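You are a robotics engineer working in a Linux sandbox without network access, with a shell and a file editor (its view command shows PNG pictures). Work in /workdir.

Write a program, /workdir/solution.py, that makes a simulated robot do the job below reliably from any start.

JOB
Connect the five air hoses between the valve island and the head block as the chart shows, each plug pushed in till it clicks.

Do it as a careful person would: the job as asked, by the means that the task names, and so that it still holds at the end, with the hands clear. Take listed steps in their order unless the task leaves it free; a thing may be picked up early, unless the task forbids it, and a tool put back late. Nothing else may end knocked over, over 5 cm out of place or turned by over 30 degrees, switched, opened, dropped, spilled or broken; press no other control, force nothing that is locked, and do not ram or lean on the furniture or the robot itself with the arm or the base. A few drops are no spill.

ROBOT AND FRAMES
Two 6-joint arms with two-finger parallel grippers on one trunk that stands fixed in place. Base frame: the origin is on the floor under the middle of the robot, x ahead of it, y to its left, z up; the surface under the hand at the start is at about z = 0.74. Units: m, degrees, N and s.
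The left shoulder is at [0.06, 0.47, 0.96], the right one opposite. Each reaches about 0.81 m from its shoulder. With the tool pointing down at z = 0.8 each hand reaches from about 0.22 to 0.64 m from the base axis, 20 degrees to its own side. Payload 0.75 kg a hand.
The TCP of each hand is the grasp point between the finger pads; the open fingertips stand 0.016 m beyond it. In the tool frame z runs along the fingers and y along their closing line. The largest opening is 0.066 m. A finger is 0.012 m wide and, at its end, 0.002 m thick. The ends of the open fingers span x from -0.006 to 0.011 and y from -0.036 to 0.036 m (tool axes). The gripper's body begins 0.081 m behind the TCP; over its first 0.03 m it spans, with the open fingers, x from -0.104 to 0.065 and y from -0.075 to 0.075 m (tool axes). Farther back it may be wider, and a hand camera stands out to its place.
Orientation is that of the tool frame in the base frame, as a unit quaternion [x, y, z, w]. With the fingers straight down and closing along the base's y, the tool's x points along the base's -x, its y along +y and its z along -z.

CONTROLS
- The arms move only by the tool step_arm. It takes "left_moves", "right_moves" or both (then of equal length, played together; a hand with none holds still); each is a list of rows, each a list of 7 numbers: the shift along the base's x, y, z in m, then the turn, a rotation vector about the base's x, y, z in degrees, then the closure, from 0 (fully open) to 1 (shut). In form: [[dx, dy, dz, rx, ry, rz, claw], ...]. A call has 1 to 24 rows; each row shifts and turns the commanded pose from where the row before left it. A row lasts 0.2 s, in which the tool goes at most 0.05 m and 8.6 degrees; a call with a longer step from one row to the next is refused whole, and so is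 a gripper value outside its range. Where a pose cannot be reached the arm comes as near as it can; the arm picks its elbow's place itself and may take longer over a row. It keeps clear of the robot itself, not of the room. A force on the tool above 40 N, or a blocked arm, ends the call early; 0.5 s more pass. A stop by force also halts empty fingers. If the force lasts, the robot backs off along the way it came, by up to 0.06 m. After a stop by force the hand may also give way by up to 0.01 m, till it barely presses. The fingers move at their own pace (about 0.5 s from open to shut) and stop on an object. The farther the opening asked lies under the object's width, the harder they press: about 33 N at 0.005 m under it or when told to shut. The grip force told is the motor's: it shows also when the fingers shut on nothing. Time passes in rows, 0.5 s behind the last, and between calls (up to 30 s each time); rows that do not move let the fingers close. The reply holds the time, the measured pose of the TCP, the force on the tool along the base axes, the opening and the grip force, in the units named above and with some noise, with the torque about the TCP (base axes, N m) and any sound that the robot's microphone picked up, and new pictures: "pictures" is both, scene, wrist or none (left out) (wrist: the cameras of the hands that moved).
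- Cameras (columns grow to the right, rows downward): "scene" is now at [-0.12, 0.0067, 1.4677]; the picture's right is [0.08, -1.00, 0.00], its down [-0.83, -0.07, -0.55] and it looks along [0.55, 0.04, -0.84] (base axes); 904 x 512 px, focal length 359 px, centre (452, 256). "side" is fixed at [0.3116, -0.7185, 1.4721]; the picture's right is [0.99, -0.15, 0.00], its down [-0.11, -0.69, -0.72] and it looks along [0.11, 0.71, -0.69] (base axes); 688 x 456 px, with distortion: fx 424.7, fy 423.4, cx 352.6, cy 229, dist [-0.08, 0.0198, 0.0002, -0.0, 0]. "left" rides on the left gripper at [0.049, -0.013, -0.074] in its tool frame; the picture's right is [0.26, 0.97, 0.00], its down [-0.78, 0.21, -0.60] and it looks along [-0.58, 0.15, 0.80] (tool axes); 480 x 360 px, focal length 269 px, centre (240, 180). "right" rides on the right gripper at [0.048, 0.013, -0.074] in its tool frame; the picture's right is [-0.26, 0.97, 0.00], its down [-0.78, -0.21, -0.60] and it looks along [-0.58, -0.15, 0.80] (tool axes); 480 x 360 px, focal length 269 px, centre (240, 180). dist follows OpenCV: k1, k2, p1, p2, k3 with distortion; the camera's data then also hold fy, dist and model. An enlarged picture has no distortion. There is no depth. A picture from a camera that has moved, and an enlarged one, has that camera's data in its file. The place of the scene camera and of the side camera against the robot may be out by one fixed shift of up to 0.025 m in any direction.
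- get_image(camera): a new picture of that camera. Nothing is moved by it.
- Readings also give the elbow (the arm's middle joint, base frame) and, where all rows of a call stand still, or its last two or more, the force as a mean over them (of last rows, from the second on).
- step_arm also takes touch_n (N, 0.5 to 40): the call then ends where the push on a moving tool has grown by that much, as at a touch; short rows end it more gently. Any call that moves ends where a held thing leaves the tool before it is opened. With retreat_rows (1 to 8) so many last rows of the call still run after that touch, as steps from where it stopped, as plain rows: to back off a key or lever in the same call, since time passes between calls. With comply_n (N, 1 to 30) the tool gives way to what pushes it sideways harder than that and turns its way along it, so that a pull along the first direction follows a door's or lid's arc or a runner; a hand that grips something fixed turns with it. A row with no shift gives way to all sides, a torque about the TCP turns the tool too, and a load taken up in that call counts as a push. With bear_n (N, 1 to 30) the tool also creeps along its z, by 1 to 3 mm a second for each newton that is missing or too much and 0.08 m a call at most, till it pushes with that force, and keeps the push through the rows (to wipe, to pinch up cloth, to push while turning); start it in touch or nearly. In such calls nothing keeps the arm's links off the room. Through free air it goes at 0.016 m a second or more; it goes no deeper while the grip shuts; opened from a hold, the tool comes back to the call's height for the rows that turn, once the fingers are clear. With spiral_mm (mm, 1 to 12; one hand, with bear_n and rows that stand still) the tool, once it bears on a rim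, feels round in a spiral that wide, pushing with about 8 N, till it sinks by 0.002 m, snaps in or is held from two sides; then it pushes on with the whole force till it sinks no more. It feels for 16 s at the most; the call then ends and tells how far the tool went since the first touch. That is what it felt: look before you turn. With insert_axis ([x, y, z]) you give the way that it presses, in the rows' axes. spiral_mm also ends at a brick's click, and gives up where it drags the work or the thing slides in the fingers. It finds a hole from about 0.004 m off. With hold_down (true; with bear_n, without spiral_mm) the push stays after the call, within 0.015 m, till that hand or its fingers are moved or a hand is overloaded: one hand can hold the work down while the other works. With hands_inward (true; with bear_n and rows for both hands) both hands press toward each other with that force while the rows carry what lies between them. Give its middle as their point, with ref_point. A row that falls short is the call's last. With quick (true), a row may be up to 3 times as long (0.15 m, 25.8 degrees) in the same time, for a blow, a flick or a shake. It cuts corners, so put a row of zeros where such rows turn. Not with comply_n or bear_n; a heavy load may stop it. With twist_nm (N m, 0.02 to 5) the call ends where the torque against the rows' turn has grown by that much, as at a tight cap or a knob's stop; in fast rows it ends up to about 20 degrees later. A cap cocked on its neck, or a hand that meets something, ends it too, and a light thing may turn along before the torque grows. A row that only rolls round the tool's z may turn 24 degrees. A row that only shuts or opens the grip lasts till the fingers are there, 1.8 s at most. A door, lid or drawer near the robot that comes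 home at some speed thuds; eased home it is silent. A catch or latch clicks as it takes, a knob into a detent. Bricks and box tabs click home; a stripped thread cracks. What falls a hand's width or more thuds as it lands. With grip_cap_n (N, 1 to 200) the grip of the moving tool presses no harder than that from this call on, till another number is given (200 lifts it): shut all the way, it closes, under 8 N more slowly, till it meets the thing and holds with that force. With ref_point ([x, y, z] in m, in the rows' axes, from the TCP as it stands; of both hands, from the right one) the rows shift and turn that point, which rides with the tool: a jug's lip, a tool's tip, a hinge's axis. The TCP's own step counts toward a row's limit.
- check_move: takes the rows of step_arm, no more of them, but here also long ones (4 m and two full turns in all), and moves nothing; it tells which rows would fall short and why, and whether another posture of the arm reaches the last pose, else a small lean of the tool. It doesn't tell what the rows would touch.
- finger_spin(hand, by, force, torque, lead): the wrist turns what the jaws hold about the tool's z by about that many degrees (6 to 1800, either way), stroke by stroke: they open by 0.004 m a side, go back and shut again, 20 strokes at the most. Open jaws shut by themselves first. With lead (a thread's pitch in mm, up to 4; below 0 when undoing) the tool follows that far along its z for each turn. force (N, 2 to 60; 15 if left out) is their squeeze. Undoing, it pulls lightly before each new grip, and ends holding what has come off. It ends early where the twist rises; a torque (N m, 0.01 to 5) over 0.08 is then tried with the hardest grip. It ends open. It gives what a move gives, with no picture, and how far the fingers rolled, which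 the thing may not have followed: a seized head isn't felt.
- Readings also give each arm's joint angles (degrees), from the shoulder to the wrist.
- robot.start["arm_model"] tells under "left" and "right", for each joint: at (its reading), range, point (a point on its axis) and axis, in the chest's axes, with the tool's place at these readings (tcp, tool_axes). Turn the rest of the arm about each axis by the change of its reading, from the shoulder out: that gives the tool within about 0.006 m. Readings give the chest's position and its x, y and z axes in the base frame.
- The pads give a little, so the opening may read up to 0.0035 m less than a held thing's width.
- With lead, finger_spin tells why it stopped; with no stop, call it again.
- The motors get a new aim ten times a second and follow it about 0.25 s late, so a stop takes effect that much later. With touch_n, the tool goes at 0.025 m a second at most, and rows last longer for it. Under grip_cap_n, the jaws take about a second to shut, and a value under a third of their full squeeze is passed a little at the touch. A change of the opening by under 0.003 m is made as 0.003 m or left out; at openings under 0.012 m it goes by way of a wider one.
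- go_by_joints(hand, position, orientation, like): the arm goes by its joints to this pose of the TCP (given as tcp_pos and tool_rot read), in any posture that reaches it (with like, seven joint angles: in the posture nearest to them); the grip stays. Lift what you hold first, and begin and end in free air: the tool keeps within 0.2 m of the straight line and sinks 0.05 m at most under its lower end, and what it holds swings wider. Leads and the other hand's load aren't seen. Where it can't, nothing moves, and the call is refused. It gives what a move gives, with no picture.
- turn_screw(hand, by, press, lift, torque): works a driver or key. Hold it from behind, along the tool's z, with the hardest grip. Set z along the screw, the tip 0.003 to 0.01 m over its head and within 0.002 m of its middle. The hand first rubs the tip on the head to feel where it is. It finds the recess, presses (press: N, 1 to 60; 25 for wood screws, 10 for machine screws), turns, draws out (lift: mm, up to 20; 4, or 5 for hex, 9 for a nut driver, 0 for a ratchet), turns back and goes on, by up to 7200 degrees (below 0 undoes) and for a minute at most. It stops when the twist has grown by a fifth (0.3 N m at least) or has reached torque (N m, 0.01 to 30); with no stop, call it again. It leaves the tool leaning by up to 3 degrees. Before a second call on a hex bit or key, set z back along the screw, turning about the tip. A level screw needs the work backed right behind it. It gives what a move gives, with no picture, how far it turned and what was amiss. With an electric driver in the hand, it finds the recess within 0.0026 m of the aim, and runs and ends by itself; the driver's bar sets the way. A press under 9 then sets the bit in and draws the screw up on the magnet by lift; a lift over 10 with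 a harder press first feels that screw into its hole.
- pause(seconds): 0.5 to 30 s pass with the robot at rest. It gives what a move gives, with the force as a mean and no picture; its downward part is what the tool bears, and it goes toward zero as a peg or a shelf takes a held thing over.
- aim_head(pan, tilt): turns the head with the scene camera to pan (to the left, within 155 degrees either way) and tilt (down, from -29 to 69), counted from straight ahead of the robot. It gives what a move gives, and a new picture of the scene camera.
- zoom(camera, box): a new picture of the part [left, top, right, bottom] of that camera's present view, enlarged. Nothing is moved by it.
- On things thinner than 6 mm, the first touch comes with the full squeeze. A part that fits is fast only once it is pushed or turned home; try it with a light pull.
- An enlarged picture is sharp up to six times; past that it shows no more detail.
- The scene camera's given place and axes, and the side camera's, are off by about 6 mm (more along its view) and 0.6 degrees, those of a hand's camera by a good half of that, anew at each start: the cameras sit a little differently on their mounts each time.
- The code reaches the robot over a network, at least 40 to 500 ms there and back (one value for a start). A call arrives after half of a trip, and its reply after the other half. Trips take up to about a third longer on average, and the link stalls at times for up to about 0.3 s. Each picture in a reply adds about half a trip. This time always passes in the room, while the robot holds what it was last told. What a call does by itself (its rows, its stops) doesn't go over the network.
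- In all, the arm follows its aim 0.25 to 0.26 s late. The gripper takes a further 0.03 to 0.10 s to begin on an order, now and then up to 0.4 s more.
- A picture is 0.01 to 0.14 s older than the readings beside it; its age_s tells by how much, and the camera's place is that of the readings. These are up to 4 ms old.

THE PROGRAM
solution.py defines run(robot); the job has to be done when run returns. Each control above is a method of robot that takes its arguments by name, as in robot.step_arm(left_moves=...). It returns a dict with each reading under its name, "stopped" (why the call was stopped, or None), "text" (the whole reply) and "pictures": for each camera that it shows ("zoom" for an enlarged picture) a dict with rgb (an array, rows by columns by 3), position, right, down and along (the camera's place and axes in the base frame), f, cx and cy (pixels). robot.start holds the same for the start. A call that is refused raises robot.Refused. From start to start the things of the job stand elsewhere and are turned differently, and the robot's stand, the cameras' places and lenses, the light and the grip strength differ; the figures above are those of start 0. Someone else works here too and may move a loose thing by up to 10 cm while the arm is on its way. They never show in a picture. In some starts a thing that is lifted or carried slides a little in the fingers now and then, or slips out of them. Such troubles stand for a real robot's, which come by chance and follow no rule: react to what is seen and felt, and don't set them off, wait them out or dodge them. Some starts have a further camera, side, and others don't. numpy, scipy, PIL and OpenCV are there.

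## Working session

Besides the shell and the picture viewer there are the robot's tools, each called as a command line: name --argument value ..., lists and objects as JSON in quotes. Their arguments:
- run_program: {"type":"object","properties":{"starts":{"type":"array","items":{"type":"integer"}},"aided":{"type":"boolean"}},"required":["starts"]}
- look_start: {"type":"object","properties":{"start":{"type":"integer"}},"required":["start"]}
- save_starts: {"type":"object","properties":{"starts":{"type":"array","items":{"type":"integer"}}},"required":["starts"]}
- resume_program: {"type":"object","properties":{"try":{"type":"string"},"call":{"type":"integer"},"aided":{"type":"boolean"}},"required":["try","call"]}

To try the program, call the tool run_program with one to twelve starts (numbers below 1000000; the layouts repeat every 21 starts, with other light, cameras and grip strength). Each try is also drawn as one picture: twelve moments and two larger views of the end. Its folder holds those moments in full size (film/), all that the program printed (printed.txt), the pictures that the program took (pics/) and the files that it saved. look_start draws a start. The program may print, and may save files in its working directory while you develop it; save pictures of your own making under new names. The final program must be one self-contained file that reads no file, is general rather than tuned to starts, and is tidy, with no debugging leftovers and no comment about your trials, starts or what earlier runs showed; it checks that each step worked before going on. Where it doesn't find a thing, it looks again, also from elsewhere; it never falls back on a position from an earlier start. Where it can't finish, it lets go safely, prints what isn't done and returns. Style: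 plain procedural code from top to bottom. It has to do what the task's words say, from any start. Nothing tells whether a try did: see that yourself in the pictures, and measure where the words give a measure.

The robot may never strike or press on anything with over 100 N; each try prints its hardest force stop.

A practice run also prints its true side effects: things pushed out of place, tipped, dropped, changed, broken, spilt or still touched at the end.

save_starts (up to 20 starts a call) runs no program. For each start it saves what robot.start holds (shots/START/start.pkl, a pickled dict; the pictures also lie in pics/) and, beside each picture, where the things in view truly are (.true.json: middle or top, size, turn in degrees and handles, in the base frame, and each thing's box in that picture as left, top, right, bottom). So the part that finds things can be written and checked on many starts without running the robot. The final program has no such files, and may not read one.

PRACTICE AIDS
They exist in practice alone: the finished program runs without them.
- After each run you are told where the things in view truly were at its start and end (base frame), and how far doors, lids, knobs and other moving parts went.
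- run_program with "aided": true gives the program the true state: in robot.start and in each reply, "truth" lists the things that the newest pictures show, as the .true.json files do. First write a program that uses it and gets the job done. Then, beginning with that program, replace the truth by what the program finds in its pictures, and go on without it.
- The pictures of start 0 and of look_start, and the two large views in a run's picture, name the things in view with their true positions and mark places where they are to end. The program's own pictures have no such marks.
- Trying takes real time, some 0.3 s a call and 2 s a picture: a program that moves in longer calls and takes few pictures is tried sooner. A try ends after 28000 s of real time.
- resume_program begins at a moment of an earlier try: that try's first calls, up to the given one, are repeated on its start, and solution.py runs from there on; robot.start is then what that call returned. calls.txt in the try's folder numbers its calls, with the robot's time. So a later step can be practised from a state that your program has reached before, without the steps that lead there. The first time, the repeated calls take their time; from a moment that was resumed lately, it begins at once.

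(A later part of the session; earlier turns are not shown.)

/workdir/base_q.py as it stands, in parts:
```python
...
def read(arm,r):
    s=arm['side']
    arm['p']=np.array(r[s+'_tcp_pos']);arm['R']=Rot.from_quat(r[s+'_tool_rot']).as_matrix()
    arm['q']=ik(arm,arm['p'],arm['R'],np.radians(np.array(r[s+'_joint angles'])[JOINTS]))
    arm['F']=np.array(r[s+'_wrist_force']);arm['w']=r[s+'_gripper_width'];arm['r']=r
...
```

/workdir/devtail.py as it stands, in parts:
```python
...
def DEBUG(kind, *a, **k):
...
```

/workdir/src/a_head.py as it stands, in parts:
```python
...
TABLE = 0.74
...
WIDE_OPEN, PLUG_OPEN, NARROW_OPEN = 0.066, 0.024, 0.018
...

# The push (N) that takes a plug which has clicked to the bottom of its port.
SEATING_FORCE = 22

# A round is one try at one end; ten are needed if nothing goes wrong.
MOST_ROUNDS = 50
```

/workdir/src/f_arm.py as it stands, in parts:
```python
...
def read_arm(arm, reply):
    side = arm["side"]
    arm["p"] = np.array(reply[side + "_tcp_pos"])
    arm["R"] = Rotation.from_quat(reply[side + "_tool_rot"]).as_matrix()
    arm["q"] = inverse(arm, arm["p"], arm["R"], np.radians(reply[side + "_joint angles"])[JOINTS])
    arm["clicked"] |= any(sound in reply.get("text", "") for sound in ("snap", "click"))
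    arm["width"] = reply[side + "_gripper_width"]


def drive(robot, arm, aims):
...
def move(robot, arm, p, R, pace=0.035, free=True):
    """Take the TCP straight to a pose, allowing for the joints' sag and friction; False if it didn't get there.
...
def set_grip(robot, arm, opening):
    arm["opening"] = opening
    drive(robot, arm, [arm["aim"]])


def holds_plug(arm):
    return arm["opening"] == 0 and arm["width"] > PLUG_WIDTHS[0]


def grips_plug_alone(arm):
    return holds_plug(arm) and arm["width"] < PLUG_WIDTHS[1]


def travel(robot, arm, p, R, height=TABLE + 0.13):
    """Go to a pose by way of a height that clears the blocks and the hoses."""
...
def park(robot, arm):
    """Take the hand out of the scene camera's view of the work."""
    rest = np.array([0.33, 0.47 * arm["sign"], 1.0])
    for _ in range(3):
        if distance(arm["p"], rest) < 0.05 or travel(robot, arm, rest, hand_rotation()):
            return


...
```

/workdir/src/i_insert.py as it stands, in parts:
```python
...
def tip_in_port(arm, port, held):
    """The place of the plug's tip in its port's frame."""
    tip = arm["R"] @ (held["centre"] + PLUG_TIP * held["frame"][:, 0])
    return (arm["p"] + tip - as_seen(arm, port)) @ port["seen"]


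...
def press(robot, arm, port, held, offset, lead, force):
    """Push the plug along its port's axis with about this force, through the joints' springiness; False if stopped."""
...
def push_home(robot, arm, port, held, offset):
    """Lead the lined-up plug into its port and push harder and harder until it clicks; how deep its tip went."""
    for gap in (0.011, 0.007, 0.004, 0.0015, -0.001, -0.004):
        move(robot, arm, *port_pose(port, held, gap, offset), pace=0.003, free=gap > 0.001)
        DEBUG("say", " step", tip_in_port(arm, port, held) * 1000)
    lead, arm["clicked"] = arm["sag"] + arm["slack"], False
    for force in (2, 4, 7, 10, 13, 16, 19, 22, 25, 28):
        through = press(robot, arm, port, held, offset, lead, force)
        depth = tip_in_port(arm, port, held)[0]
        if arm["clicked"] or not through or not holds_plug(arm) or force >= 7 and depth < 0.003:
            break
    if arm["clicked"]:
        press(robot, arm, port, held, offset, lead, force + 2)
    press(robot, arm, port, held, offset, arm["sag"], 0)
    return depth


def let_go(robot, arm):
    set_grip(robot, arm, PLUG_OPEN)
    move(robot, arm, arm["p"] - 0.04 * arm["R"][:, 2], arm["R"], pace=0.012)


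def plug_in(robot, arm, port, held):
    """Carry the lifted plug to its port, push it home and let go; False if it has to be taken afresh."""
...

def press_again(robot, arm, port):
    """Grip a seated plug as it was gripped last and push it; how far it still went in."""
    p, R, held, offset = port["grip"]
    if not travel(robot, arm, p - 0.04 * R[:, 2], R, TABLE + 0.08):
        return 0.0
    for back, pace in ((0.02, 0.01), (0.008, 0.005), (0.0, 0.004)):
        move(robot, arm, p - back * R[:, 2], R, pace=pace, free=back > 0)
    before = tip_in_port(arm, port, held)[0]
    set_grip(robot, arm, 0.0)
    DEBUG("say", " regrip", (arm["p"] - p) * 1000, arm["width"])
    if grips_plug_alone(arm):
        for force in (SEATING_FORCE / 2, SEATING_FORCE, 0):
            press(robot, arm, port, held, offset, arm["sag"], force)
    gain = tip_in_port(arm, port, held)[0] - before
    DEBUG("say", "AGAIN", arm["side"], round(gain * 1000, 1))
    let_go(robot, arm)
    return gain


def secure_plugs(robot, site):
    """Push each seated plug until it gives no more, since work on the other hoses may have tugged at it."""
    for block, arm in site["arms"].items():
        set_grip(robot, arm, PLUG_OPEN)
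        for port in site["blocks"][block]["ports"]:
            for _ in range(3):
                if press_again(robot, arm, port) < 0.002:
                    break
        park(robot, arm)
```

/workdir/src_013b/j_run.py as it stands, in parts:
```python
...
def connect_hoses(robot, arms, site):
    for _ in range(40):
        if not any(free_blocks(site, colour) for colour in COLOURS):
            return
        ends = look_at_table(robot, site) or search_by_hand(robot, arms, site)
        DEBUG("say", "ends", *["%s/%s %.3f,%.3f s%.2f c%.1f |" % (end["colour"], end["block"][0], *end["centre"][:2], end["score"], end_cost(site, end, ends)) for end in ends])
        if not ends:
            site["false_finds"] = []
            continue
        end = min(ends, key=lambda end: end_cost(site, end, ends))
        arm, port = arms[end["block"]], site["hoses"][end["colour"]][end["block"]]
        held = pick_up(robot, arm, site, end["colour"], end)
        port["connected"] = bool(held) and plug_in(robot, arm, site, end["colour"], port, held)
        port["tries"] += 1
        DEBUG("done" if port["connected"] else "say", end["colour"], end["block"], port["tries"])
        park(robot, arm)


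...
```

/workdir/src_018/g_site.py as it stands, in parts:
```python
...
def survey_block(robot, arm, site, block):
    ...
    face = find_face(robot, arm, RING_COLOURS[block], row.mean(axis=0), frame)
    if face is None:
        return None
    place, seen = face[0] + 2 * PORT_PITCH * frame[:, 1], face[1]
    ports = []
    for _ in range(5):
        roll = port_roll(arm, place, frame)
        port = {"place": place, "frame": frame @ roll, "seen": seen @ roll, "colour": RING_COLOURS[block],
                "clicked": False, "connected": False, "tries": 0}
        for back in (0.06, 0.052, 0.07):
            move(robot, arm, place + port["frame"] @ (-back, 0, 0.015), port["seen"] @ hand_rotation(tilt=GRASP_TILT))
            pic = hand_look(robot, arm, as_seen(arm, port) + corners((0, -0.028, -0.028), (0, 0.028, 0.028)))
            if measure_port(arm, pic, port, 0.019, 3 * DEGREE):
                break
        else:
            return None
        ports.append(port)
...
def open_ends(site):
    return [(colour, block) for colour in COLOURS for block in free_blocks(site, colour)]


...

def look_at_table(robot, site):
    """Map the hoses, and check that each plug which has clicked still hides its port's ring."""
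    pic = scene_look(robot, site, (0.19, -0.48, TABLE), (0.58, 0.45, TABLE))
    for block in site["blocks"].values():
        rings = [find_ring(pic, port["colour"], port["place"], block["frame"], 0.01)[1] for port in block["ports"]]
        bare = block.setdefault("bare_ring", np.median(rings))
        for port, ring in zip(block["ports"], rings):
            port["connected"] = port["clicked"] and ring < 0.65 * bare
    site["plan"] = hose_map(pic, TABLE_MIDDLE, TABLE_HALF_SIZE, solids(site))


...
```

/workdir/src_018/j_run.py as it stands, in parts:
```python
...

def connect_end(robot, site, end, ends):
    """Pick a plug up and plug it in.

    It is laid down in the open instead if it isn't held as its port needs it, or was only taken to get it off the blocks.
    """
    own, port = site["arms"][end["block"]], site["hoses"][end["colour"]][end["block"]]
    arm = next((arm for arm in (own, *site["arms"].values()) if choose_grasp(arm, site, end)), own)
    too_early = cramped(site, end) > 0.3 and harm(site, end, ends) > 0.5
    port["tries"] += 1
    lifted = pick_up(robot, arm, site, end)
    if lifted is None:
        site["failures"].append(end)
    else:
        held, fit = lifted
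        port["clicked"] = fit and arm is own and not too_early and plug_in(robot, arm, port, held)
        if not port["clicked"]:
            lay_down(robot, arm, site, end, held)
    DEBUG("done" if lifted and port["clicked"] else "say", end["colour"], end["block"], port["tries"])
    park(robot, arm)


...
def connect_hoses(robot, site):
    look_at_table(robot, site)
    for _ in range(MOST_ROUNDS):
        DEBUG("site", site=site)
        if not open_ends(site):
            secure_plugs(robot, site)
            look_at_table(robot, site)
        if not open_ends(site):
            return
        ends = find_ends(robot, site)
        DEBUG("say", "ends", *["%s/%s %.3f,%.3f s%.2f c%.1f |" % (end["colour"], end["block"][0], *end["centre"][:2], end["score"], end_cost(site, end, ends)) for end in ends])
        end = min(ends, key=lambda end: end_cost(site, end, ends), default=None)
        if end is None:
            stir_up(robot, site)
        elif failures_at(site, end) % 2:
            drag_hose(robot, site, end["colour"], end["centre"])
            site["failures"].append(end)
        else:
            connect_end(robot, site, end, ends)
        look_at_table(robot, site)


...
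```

View /workdir/view/a.png

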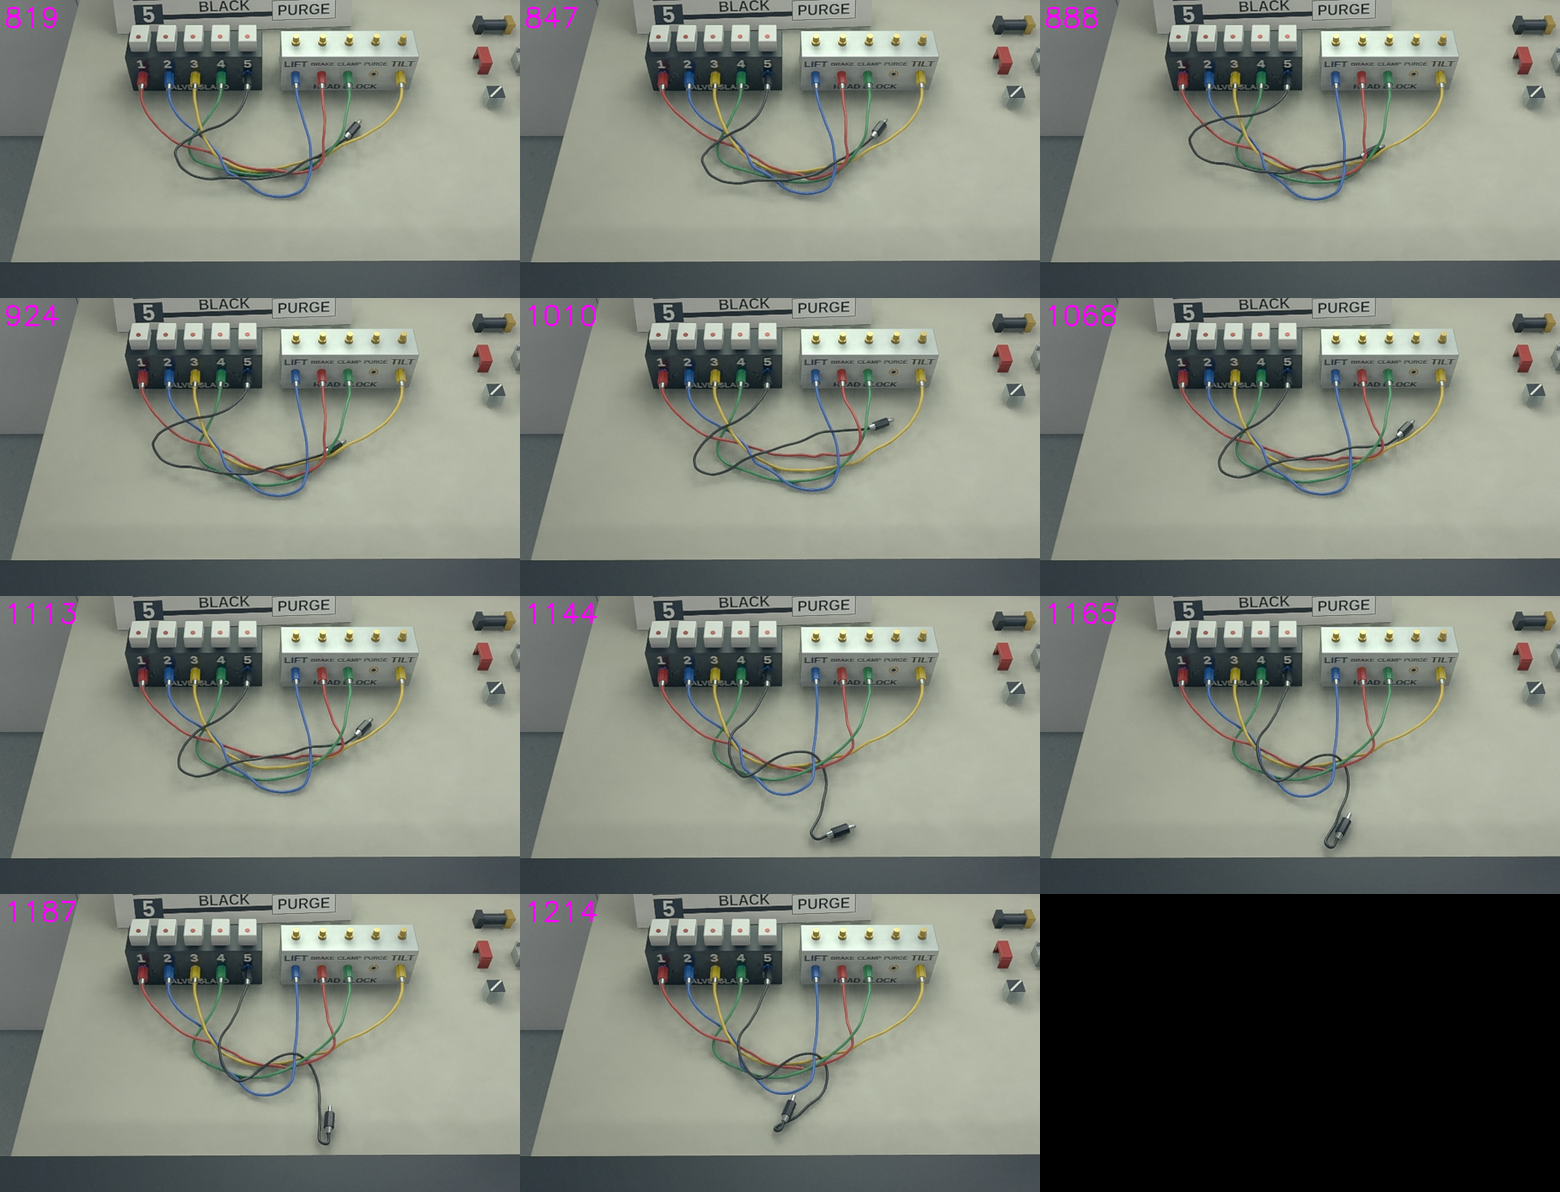

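```bash
cd /workdir; export OMP_NUM_THREADS=1; python3 - <<'E'
import glob,re,numpy as np
A=[];B=[]
for f in sorted(glob.glob('runs/01[89]*/trace.txt')):
    P=[];again=False
    for l in open(f):
        w=l.split()
        if len(w)>2 and w[2]=='regrip':
            again=True;m=[float(x) for x in re.findall(r'-?\d+\.?\d*(?:e-\d+)?',l.split('regrip')[1])];B.append(m[:4])
        if len(w)>2 and w[2]=='lined': P=[]
        if len(w)>2 and w[2]=='press' and not again:
            m=[float(x) for x in re.findall(r'-?\d+\.?\d*',l.split('press')[1])]
            if 'snap' in l and P: A.append(max(P))
            P.append(np.linalg.norm(m[4:7]))
print(len(A),np.percentile(A,[5,25,50,75,95,99,100]))
B=np.array(B);print(np.percentile(B,[0,5,50,95,100],axis=0))
E
python3 tr.py 019_start73 019_start86 019_start87 019_start88 019_start89 019_start90 019_start92 019_start95 019_start97 | grep -v " ok "
```

```text
236 [17.84215329 20.09576757 21.92715105 23.59893353 26.22218582 29.46221625
 30.29224323]
[[-1.6    -0.7    -2.3     0.0126]
 [-1.1    -0.4    -0.9     0.0126]
 [ 0.      0.     -0.1     0.0127]
 [ 1.      0.5     1.      0.0129]
 [ 2.      0.8     2.2     0.013 ]]
== 019_start73
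55 t80 e10 g(greL 0.47,0.21 y90 -10/22/-12)... w13.1 h(6,17 t22) LAY
83 t135 e10 g(yelL 0.24,0.32 y84 20/22/12).. g(yelL 0.23,0.32 y83 0/0/18)... w13.4 LAY
112 t193 e10 g(yelR 0.22,-0.20 y-102 0/10/-24)... w13.4 LAY
173 t302 e9 g(blaR 0.29,-0.21 y-126 0/22/-12)... w13.1 h(4,15 t23) LAY
324 t572 e6 g(bluL 0.48,0.27 y90 10/0/0).. g(bluL 0.48,0.27 y91 0/0/-18)... w13.4 LAY
351 t625 e6 g(bluR 0.50,-0.24 y-78 20/22/12).. g(bluR 0.50,-0.24 y-90 180/22/0)... w12.6 LAY
== 019_start86
297 t468 e4 g(blaR 0.27,-0.22 y-138 10/22/-12). g(blaR 0.28,-0.24 y-119 0/22/-12)... w12.9 h(3,14 t23) lined snap19 DONE
== 019_start87
55 t94 e10 g(greR 0.49,-0.28 y-78 0/22/12)... w13.2 h(3,14 t23) h(2,14 t16) LAY
89 t171 e10 g(yelL 0.23,0.25 y90 20/22/12).. g(yelL 0.22,0.25 y87 0/0/24)... w13.4 LAY
118 t234 e10 g(yelR 0.20,-0.26 y-90 0/0/-32)... w12.8 LAY
== 019_start88
97 t164 e9 g(yelR 0.22,-0.32 y-96 0/0/-24)... w13.7 LAY
== 019_start89
52 t75 e10 g(greL 0.50,0.15 y84 0/0/-24). l1.0 l.97 w0.0
71 t116 e10 DRAG(green 0.502 0.153 0.747 'left',   0.481, 0.06 , 0.747 ) w3.4 LAY
150 t259 e9 g(blaR 0.21,-0.31 y-102 0/10/-24)... w13.3 LAY
== 019_start90
49 t60 e10 g(redL 0.51,0.10 y72 0/22/-32)... w12.5 LAY
71 t103 e10 g(bluL 0.48,0.22 y90 -20/22/-12)... w12.8 h(1,16 t23) LAY
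== 019_start92
49 t62 e10 g(bluR 0.50,-0.27 y-90 180/22/0)... w12.6 LAY
70 t108 e10 g(bluL 0.52,0.21 y72 0/0/-32)... w12.9 FAR LAY
466 t806 e1 g(bluR 0.43,-0.25 y-84 0/22/0)... w12.6 h(2,16 t22) LAY
== 019_start95
56 t78 e10 g(bluL 0.49,0.20 y90 0/0/-18).. l1.04 w13.4 LAY
84 t133 e10 g(bluR 0.48,-0.28 y-78 0/22/12)... w13.2 h(2,15 t22) LAY
109 t182 e10 g(yelL 0.22,0.12 y90 0/0/24)... w13.7 LAY
129 t215 e10 g(greL 0.41,0.15 y90 0/22/0).. l1.07 w12.7 h(4,13 t23) h(4,13 t19) lined snap16 DONE
296 t495 e6 g(redL 0.36,0.10 y78 0/22/0)... w12.7 h(4,13 t23) h(4,13 t14) LAY
== 019_start97
150 t242 e8 g(bluL 0.53,0.23 y36 0/0/-32). l1.03 l1.05 w12.7 LAY
176 t294 e8 g(yelL 0.21,0.27 y90 0/0/32)... w12.7 LAY
199 t340 e8 g(yelR 0.20,-0.23 y-90 0/0/-32)... w13.2 LAY
```

```bash
cd /workdir; export OMP_NUM_THREADS=1; cp -r src src_019; python3 - <<'E'
def sub(f,a,b):
    s=open(f).read(); assert s.count(a)==1,(f,a,s.count(a)); open(f,'w').write(s.replace(a,b))
sub('src/i_insert.py','''    if arm["clicked"]:
        press(robot, arm, port, held, offset, lead, force + 2)
''','')
s=open('src/i_insert.py').read()
s=s[:s.index('def press_again')]+'''def press_again(robot, arm, port):
    """Feel for a seated plug where it was let go, and push it firmly; how far it still went in."""
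    p, R, held, offset = port["grip"]
    set_grip(robot, arm, PLUG_OPEN)
    if not travel(robot, arm, p - 0.04 * R[:, 2], R, TABLE + 0.08):
        return 0.0
    for back, pace in ((0.02, 0.01), (0.008, 0.005), (0.0, 0.004)):
        move(robot, arm, p - back * R[:, 2], R, pace=pace, free=back > 0)
    before = tip_in_port(arm, port, held)[0]
    set_grip(robot, arm, 0.0)
    DEBUG("say", " regrip", (arm["p"] - p) * 1000, arm["width"])
    port["connected"] = holds_plug(arm)
    if grips_plug_alone(arm):
        for force in (10, 18, 22, 26, 30, 34):
            if not press(robot, arm, port, held, offset, arm["sag"], force) or arm["force"] > FIRM_PUSH:
                break
        press(robot, arm, port, held, offset, arm["sag"], 0)
    gain = tip_in_port(arm, port, held)[0] - before
    DEBUG("say", "AGAIN", arm["side"], round(gain * 1000, 1), port["connected"])
    let_go(robot, arm)
    return gain


def check_plugs(robot, site):
    """Work on one hose tugs at the others: try each seated plug whose port looks bare, and all once the last is in."""
    finished = not open_ends(site)
    for block, arm in site["arms"].items():
        for port in site["blocks"][block]["ports"]:
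            for _ in range(3 if finished or port["looks_bare"] else 0):
                if not port["connected"] or press_again(robot, arm, port) < 0.002:
                    break
        park(robot, arm)
'''
s=s.replace('''    set_grip(robot, arm, PLUG_OPEN)
    if not travel(robot, arm, p - 0.04''','''    if not travel(robot, arm, p - 0.04''')
open('src/i_insert.py','w').write(s)
sub('src/a_head.py','''# The push (N) that takes a plug which has clicked to the bottom of its port.
SEATING_FORCE = 22
''','''# The force reading (N, with the joints' friction) at which a plug that gives no more is home.
FIRM_PUSH = 28
''')
sub('src/f_arm.py','''    arm["width"] = reply[side + "_gripper_width"]
''','''    arm["width"] = reply[side + "_gripper_width"]
    arm["force"] = np.linalg.norm(reply[side + "_wrist_force"])
''')
sub('src/g_site.py','''                "clicked": False, "connected": False, "tries": 0}''','''                "connected": False, "tries": 0}''')
sub('src/g_site.py','''    """Map the hoses, and check that each plug which has clicked still hides its port's ring."""''','''    """Map the hoses, and see which ports show their rings."""''')
sub('src/g_site.py','''            port["connected"] = port["clicked"] and ring < 0.65 * bare
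''','''            port["looks_bare"] = ring > 0.65 * bare
''')
sub('src/j_run.py','''        port["clicked"] = fit and arm is own and not too_early and plug_in(robot, arm, port, held)
        if not port["clicked"]:
''','''        port["connected"] = fit and arm is own and not too_early and plug_in(robot, arm, port, held)
        if not port["connected"]:
''')
sub('src/j_run.py','lifted and port["clicked"] else','port["connected"] else')
sub('src/j_run.py','''    look_at_table(robot, site)
    for _ in range(MOST_ROUNDS):
        DEBUG("site", site=site)
        if not open_ends(site):
            secure_plugs(robot, site)
            look_at_table(robot, site)
        if not open_ends(site):
''','''    for _ in range(MOST_ROUNDS):
        DEBUG("site", site=site)
        look_at_table(robot, site)
        check_plugs(robot, site)
        if not open_ends(site):
''')
sub('src/j_run.py','''            connect_end(robot, site, end, ends)
        look_at_table(robot, site)
''','''            connect_end(robot, site, end, ends)
''')
E
grep -n "set_grip" src/*.py; sed -n '/^def connect_hoses/,/^def survey/p' src/j_run.py
```

```text
src/f_arm.py:139:def set_grip(robot, arm, opening):
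src/f_arm.py:172:    set_grip(robot, arm, WIDE_OPEN)
src/h_pick.py:85:    set_grip(robot, arm, PLUG_OPEN)
src/h_pick.py:106:            set_grip(robot, arm, NARROW_OPEN)
src/h_pick.py:121:    set_grip(robot, arm, 0.0)
src/h_pick.py:125:        set_grip(robot, arm, PLUG_OPEN)
src/h_pick.py:127:        set_grip(robot, arm, 0.0)
src/h_pick.py:130:        set_grip(robot, arm, PLUG_OPEN)
src/h_pick.py:207:    set_grip(robot, arm, PLUG_OPEN)
src/h_pick.py:228:    set_grip(robot, arm, NARROW_OPEN)
src/h_pick.py:241:        set_grip(robot, arm, 0.0)
src/h_pick.py:264:    set_grip(robot, arm, PLUG_OPEN)
src/i_insert.py:75:    set_grip(robot, arm, PLUG_OPEN)
src/i_insert.py:109:    set_grip(robot, arm, 0.0)
src/j_run.py:114:            set_grip(robot, arm, PLUG_OPEN)
def connect_hoses(robot, site):
    for _ in range(MOST_ROUNDS):
        DEBUG("site", site=site)
        look_at_table(robot, site)
        check_plugs(robot, site)
        if not open_ends(site):
            return
        ends = find_ends(robot, site)
        DEBUG("say", "ends", *["%s/%s %.3f,%.3f s%.2f c%.1f |" % (end["colour"], end["block"][0], *end["centre"][:2], end["score"], end_cost(site, end, ends)) for end in ends])
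        end = min(ends, key=lambda end: end_cost(site, end, ends), default=None)
        if end is None:
            stir_up(robot, site)
        elif failures_at(site, end) % 2:
            drag_hose(robot, site, end["colour"], end["centre"])
            site["failures"].append(end)
        else:
            connect_end(robot, site, end, ends)


def survey(robot, site):
```

```bash
cd /workdir; ls; cat build.py; wc -l src/*.py; cat src/i_insert.py src/j_run.py
```

```text
a4.py
an1.py
an2.pkl
an2.py
an3.py
base_exp.py
base_q.py
build.py
dev.py
devtail.py
dv.py
exp.py
exph.py
hm.py
kin.py
lg.py
mkset.py
mont.py
pics
resume.py
runs
sc.py
set13.pkl
set14.pkl
shots
solution.py
src
src_012
src_013b
src_014b
src_015
src_017
src_018
src_019
start0
t1.py
t10.pkl
t10.py
t11.py
t12.py
t13.py
t14.py
t15.py
t16.pkl
t16.py
t17.pkl
t17.py
t18.py
t19.pkl
t19.py
t2.py
t20.py
t21.py
t22.py
t23.py
t24.py
t25.py
t3.py
t4.py
t5.py
t6.py
t7.pkl
t7.py
t8.py
t9.py
tools_truth.py
tr.py
v1.py
view
vis0.py
import sys,glob,re
src=''.join(open(f).read() for f in sorted(glob.glob('/workdir/src/*.py')))
if sys.argv[1]=='final':
    out=''.join(l for l in src.splitlines(True) if not l.strip().startswith('DEBUG('))
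else:
    opt=dict(MAX_ENDS=99,MAX_T=1800,LOUD=0);opt.update(a.split('=') for a in sys.argv[2:])
    out=src+open('/workdir/devtail.py').read()+''.join(f'{k} = {v}\n' for k,v in opt.items())
open('/workdir/solution.py','w').write(out)
compile(out,'solution.py','exec')
   71 src/a_head.py
   74 src/b_geom.py
  176 src/c_scene.py
   71 src/d_chart.py
  150 src/e_fit.py
  190 src/f_arm.py
  237 src/g_site.py
  265 src/h_pick.py
  131 src/i_insert.py
  117 src/j_run.py
 1482 total


# ---------------------------------------------------------------- pushing a plug home

def tip_offset(port, held):
    """From the TCP to the plug's tip, when the plug is square to its port."""
    return port["frame"] @ (held["centre"] @ held["frame"] + PLUG_TIP * X)


def port_pose(port, held, gap, offset=np.zeros(3)):
    """The TCP's pose with the plug square to its port and its tip so far before it."""
    return port["place"] + port["frame"] @ (offset - gap * X) - tip_offset(port, held), port["seen"] @ held["frame"].T


def tip_in_port(arm, port, held):
    """The place of the plug's tip in its port's frame."""
    tip = arm["R"] @ (held["centre"] + PLUG_TIP * held["frame"][:, 0])
    return (arm["p"] + tip - as_seen(arm, port)) @ port["seen"]


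def measure_at_port(robot, arm, port, held):
    """Measure the held plug and its port's ring in one picture; how the plug is held, or None."""
    ring = as_seen(arm, port) + corners((0, -0.014, -0.014), (0, 0.014, 0.014))
    pic = hand_look(robot, arm, np.vstack([held_corners(arm, held), ring]))
    measure_port(arm, pic, port, 0.008, 0.3 * DEGREE)
    return fit_held_plug(arm, pic, held, 1.12)


def line_up(robot, arm, port, held):
    """Bring the plug square and close before its port; how it is held, or None if that is no longer fit."""
    for _ in range(4):
        for gap, pace in ((0.052, 0.015), (0.028, 0.005), (0.016, 0.005)):
            move(robot, arm, *port_pose(port, held, gap), pace=pace)
            held = measure_at_port(robot, arm, port, held) if holds_plug(arm) else None
            if held is None or not well_held(arm, held):
                return None
        askew = np.linalg.norm(turn_vector(port_pose(port, held, 0)[1] @ arm["R"].T))
        DEBUG("say", " lined", tip_in_port(arm, port, held) * 1000, np.degrees(askew))
        if np.linalg.norm(tip_in_port(arm, port, held)[1:]) < 0.003 and askew < 3 * DEGREE:
            return held
    return None


def press(robot, arm, port, held, offset, lead, force):
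    """Push the plug along its port's axis with about this force, through the joints' springiness; False if stopped."""
    depth = tip_in_port(arm, port, held)[0] + 0.001 * np.sign(force)
    q = inverse(arm, *port_pose(port, held, -depth, offset), arm["q"])
    for slant in np.arange(0, 0.8, 0.05):
        push = force * unit(port["frame"][:, 0] - slant * arm["sign"] * Y) * np.hypot(1, slant)
        torques = forward(arm, q)[2].T @ np.r_[push, np.cross(tip_offset(port, held), push)]
        aim = np.clip(q + lead + torques / STIFFNESS, *arm["limits"].T)
        if distance(forward(arm, aim)[0], arm["p"]) < LONGEST_LEAD:
            break
    through = drive(robot, arm, [(arm["aim"] + aim) / 2, aim])
    DEBUG("press", force, tip_in_port(arm, port, held) * 1000, arm)
    return through


def push_home(robot, arm, port, held, offset):
    """Lead the lined-up plug into its port and push harder and harder until it clicks; how deep its tip went."""
    for gap in (0.011, 0.007, 0.004, 0.0015, -0.001, -0.004):
        move(robot, arm, *port_pose(port, held, gap, offset), pace=0.003, free=gap > 0.001)
        DEBUG("say", " step", tip_in_port(arm, port, held) * 1000)
    lead, arm["clicked"] = arm["sag"] + arm["slack"], False
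    for force in (2, 4, 7, 10, 13, 16, 19, 22, 25, 28):
        through = press(robot, arm, port, held, offset, lead, force)
        depth = tip_in_port(arm, port, held)[0]
        if arm["clicked"] or not through or not holds_plug(arm) or force >= 7 and depth < 0.003:
            break
    press(robot, arm, port, held, offset, arm["sag"], 0)
    return depth


def let_go(robot, arm):
    set_grip(robot, arm, PLUG_OPEN)
    move(robot, arm, arm["p"] - 0.04 * arm["R"][:, 2], arm["R"], pace=0.012)


def plug_in(robot, arm, port, held):
    """Carry the lifted plug to its port, push it home and let go; False if it has to be taken afresh."""
    held = fit_held_plug(arm, hand_look(robot, arm, held_corners(arm, held)), held, 1.0) if holds_plug(arm) else None
    if held is None or not well_held(arm, held) or not travel(robot, arm, *port_pose(port, held, 0.065)):
        return False
    for offset in 0.0012 * np.array([0 * Z, 0 * Z, Z, -Z, Y, -Y]):
        lined_up = line_up(robot, arm, port, held)
        if lined_up is None:
            break
        held = lined_up
        depth = push_home(robot, arm, port, held, offset)
        if arm["clicked"]:
            port["grip"] = arm["p"], arm["R"], held, offset
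            let_go(robot, arm)
            return True
        move(robot, arm, *port_pose(port, held, 0.015, offset), pace=0.005, free=False)
        if depth > 0.009:
            break
    move(robot, arm, *port_pose(port, held, 0.05), pace=0.015)
    return False


def press_again(robot, arm, port):
    """Feel for a seated plug where it was let go, and push it firmly; how far it still went in."""
    p, R, held, offset = port["grip"]
    if not travel(robot, arm, p - 0.04 * R[:, 2], R, TABLE + 0.08):
        return 0.0
    for back, pace in ((0.02, 0.01), (0.008, 0.005), (0.0, 0.004)):
        move(robot, arm, p - back * R[:, 2], R, pace=pace, free=back > 0)
    before = tip_in_port(arm, port, held)[0]
    set_grip(robot, arm, 0.0)
    DEBUG("say", " regrip", (arm["p"] - p) * 1000, arm["width"])
    port["connected"] = holds_plug(arm)
    if grips_plug_alone(arm):
        for force in (10, 18, 22, 26, 30, 34):
            if not press(robot, arm, port, held, offset, arm["sag"], force) or arm["force"] > FIRM_PUSH:
                break
        press(robot, arm, port, held, offset, arm["sag"], 0)
    gain = tip_in_port(arm, port, held)[0] - before
    DEBUG("say", "AGAIN", arm["side"], round(gain * 1000, 1), port["connected"])
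    let_go(robot, arm)
    return gain


def check_plugs(robot, site):
    """Work on one hose tugs at the others: try each seated plug whose port looks bare, and all once the last is in."""
    finished = not open_ends(site)
    for block, arm in site["arms"].items():
        for port in site["blocks"][block]["ports"]:
            for _ in range(3 if finished or port["looks_bare"] else 0):
                if not port["connected"] or press_again(robot, arm, port) < 0.002:
                    break
        park(robot, arm)


# ---------------------------------------------------------------- the job

def harm(site, end, ends):
    """How many other loose plugs the hose of this end will lie over once it is connected."""
    return sum(covering(site, end["colour"], end["block"], other["centre"])
               for other in ends if other["colour"] != end["colour"])


def cramped(site, end):
    """From 0 to 1, how surely a plug lies where plugs seated over it would shut it in."""
    aside = min(abs(end["centre"][1] - block["middle"][1]) for block in site["blocks"].values())
    return ramp(before_faces(site, end["centre"]), 0.075, 0.055) * ramp(aside, 0.14, 0.12)


def end_cost(site, end, ends):
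    """How bad it is to take this end next. No hose shall come to lie over a loose plug or push it out of sight."""
    port = site["hoses"][end["colour"]][end["block"]]
    urgency = cramped(site, end) * ramp(end["score"], 0.5, 0.7)
    cost = port["tries"] + failures_at(site, end) + 1.5 * len(free_blocks(site, end["colour"]))
    cost += 10 * harm(site, end, ends) * (1 - urgency) - 12 * urgency - 3 * threat(site, end["colour"], end["centre"])
    cost += 5 * before_faces(site, end["centre"]) - 5 * ramp(end["centre"][0], 0.28, 0.24) + 0.3 * (end["block"] == "head")
    cost += 3 * ramp(clutter_at(site["plan"], end, 16), 0, 0.1) + 5 * ramp(end["score"], 0.7, FAINTEST_PLUG)
    for other in ends:
        if other["colour"] == end["colour"] and other is not end:
            cost += 2 * ramp(distance(port["place"], other["centre"]), 0.42, 0.6) + harm(site, other, ends)
    return cost


def connect_end(robot, site, end, ends):
    """Pick a plug up and plug it in.

    It is laid down in the open instead if it isn't held as its port needs it, or was only taken to get it off the blocks.
    """
    own, port = site["arms"][end["block"]], site["hoses"][end["colour"]][end["block"]]
    arm = next((arm for arm in (own, *site["arms"].values()) if choose_grasp(arm, site, end)), own)
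    too_early = cramped(site, end) > 0.3 and harm(site, end, ends) > 0.5
    port["tries"] += 1
    lifted = pick_up(robot, arm, site, end)
    if lifted is None:
        site["failures"].append(end)
    else:
        held, fit = lifted
        port["connected"] = fit and arm is own and not too_early and plug_in(robot, arm, port, held)
        if not port["connected"]:
            lay_down(robot, arm, site, end, held)
    DEBUG("done" if port["connected"] else "say", end["colour"], end["block"], port["tries"])
    park(robot, arm)


def stir_up(robot, site):
    """Pull at the far part of a hose whose loose end is nowhere to be seen."""
    colour, block = site["random"].choice(open_ends(site))
    start = next(port["place"] for other, port in site["hoses"][colour].items() if other != block)
    places = [hold["centre"] for hold in find_holds(site["plan"], colour)]
    if places:
        drag_hose(robot, site, colour, max(places, key=lambda place: distance(place, start) * site["random"].uniform(0.7, 1)))
    site["failures"] = []


def connect_hoses(robot, site):
    for _ in range(MOST_ROUNDS):
        DEBUG("site", site=site)
        look_at_table(robot, site)
        check_plugs(robot, site)
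        if not open_ends(site):
            return
        ends = find_ends(robot, site)
        DEBUG("say", "ends", *["%s/%s %.3f,%.3f s%.2f c%.1f |" % (end["colour"], end["block"][0], *end["centre"][:2], end["score"], end_cost(site, end, ends)) for end in ends])
        end = min(ends, key=lambda end: end_cost(site, end, ends), default=None)
        if end is None:
            stir_up(robot, site)
        elif failures_at(site, end) % 2:
            drag_hose(robot, site, end["colour"], end["centre"])
            site["failures"].append(end)
        else:
            connect_end(robot, site, end, ends)


def survey(robot, site):
    """Read the chart and measure all ports; False if that fails."""
    chart = survey_scene(robot, site)
    DEBUG("say", chart)
    if chart is None:
        return False
    for block, arm in site["arms"].items():
        site["blocks"][block] = survey_block(robot, arm, site, block) or survey_block(robot, arm, site, block)
        park(robot, arm)
        if site["blocks"][block] is None:
            return False
    shifts = [site["blocks"][block]["middle"] - row.mean(axis=0) for block, row in site["rows"].items()]
    site["scene_shift"] = np.mean(shifts, axis=0) * (1, 1, 0)
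    site["hoses"] = {colour: {block: site["blocks"][block]["ports"][index] for block, index in ports.items()}
                     for colour, ports in chart.items()}
    DEBUG("site", site=site)
    return True


def run(robot):
    arms = {"valve": make_arm(robot.start, "left"), "head": make_arm(robot.start, "right")}
    site = {"arms": arms, "blocks": {}, "scene_shift": np.zeros(3), "failures": [], "random": np.random.default_rng(0)}
    for arm in arms.values():
        calibrate_camera(robot, arm)
        park(robot, arm)
    if not survey(robot, site):
        print("Not done: the chart or the ports could not be made out, so no hose is connected.")
        return
    try:
        connect_hoses(robot, site)
    except robot.Refused as refusal:
        print(f"The robot refused a call: {refusal}")
        for arm in arms.values():
            set_grip(robot, arm, PLUG_OPEN)
            park(robot, arm)
    undone = [f"the {colour} hose at the {block} block" for colour, block in open_ends(site)]
    print("Not connected: " + ", ".join(undone) + "." if undone else "All five hoses are connected.")
```

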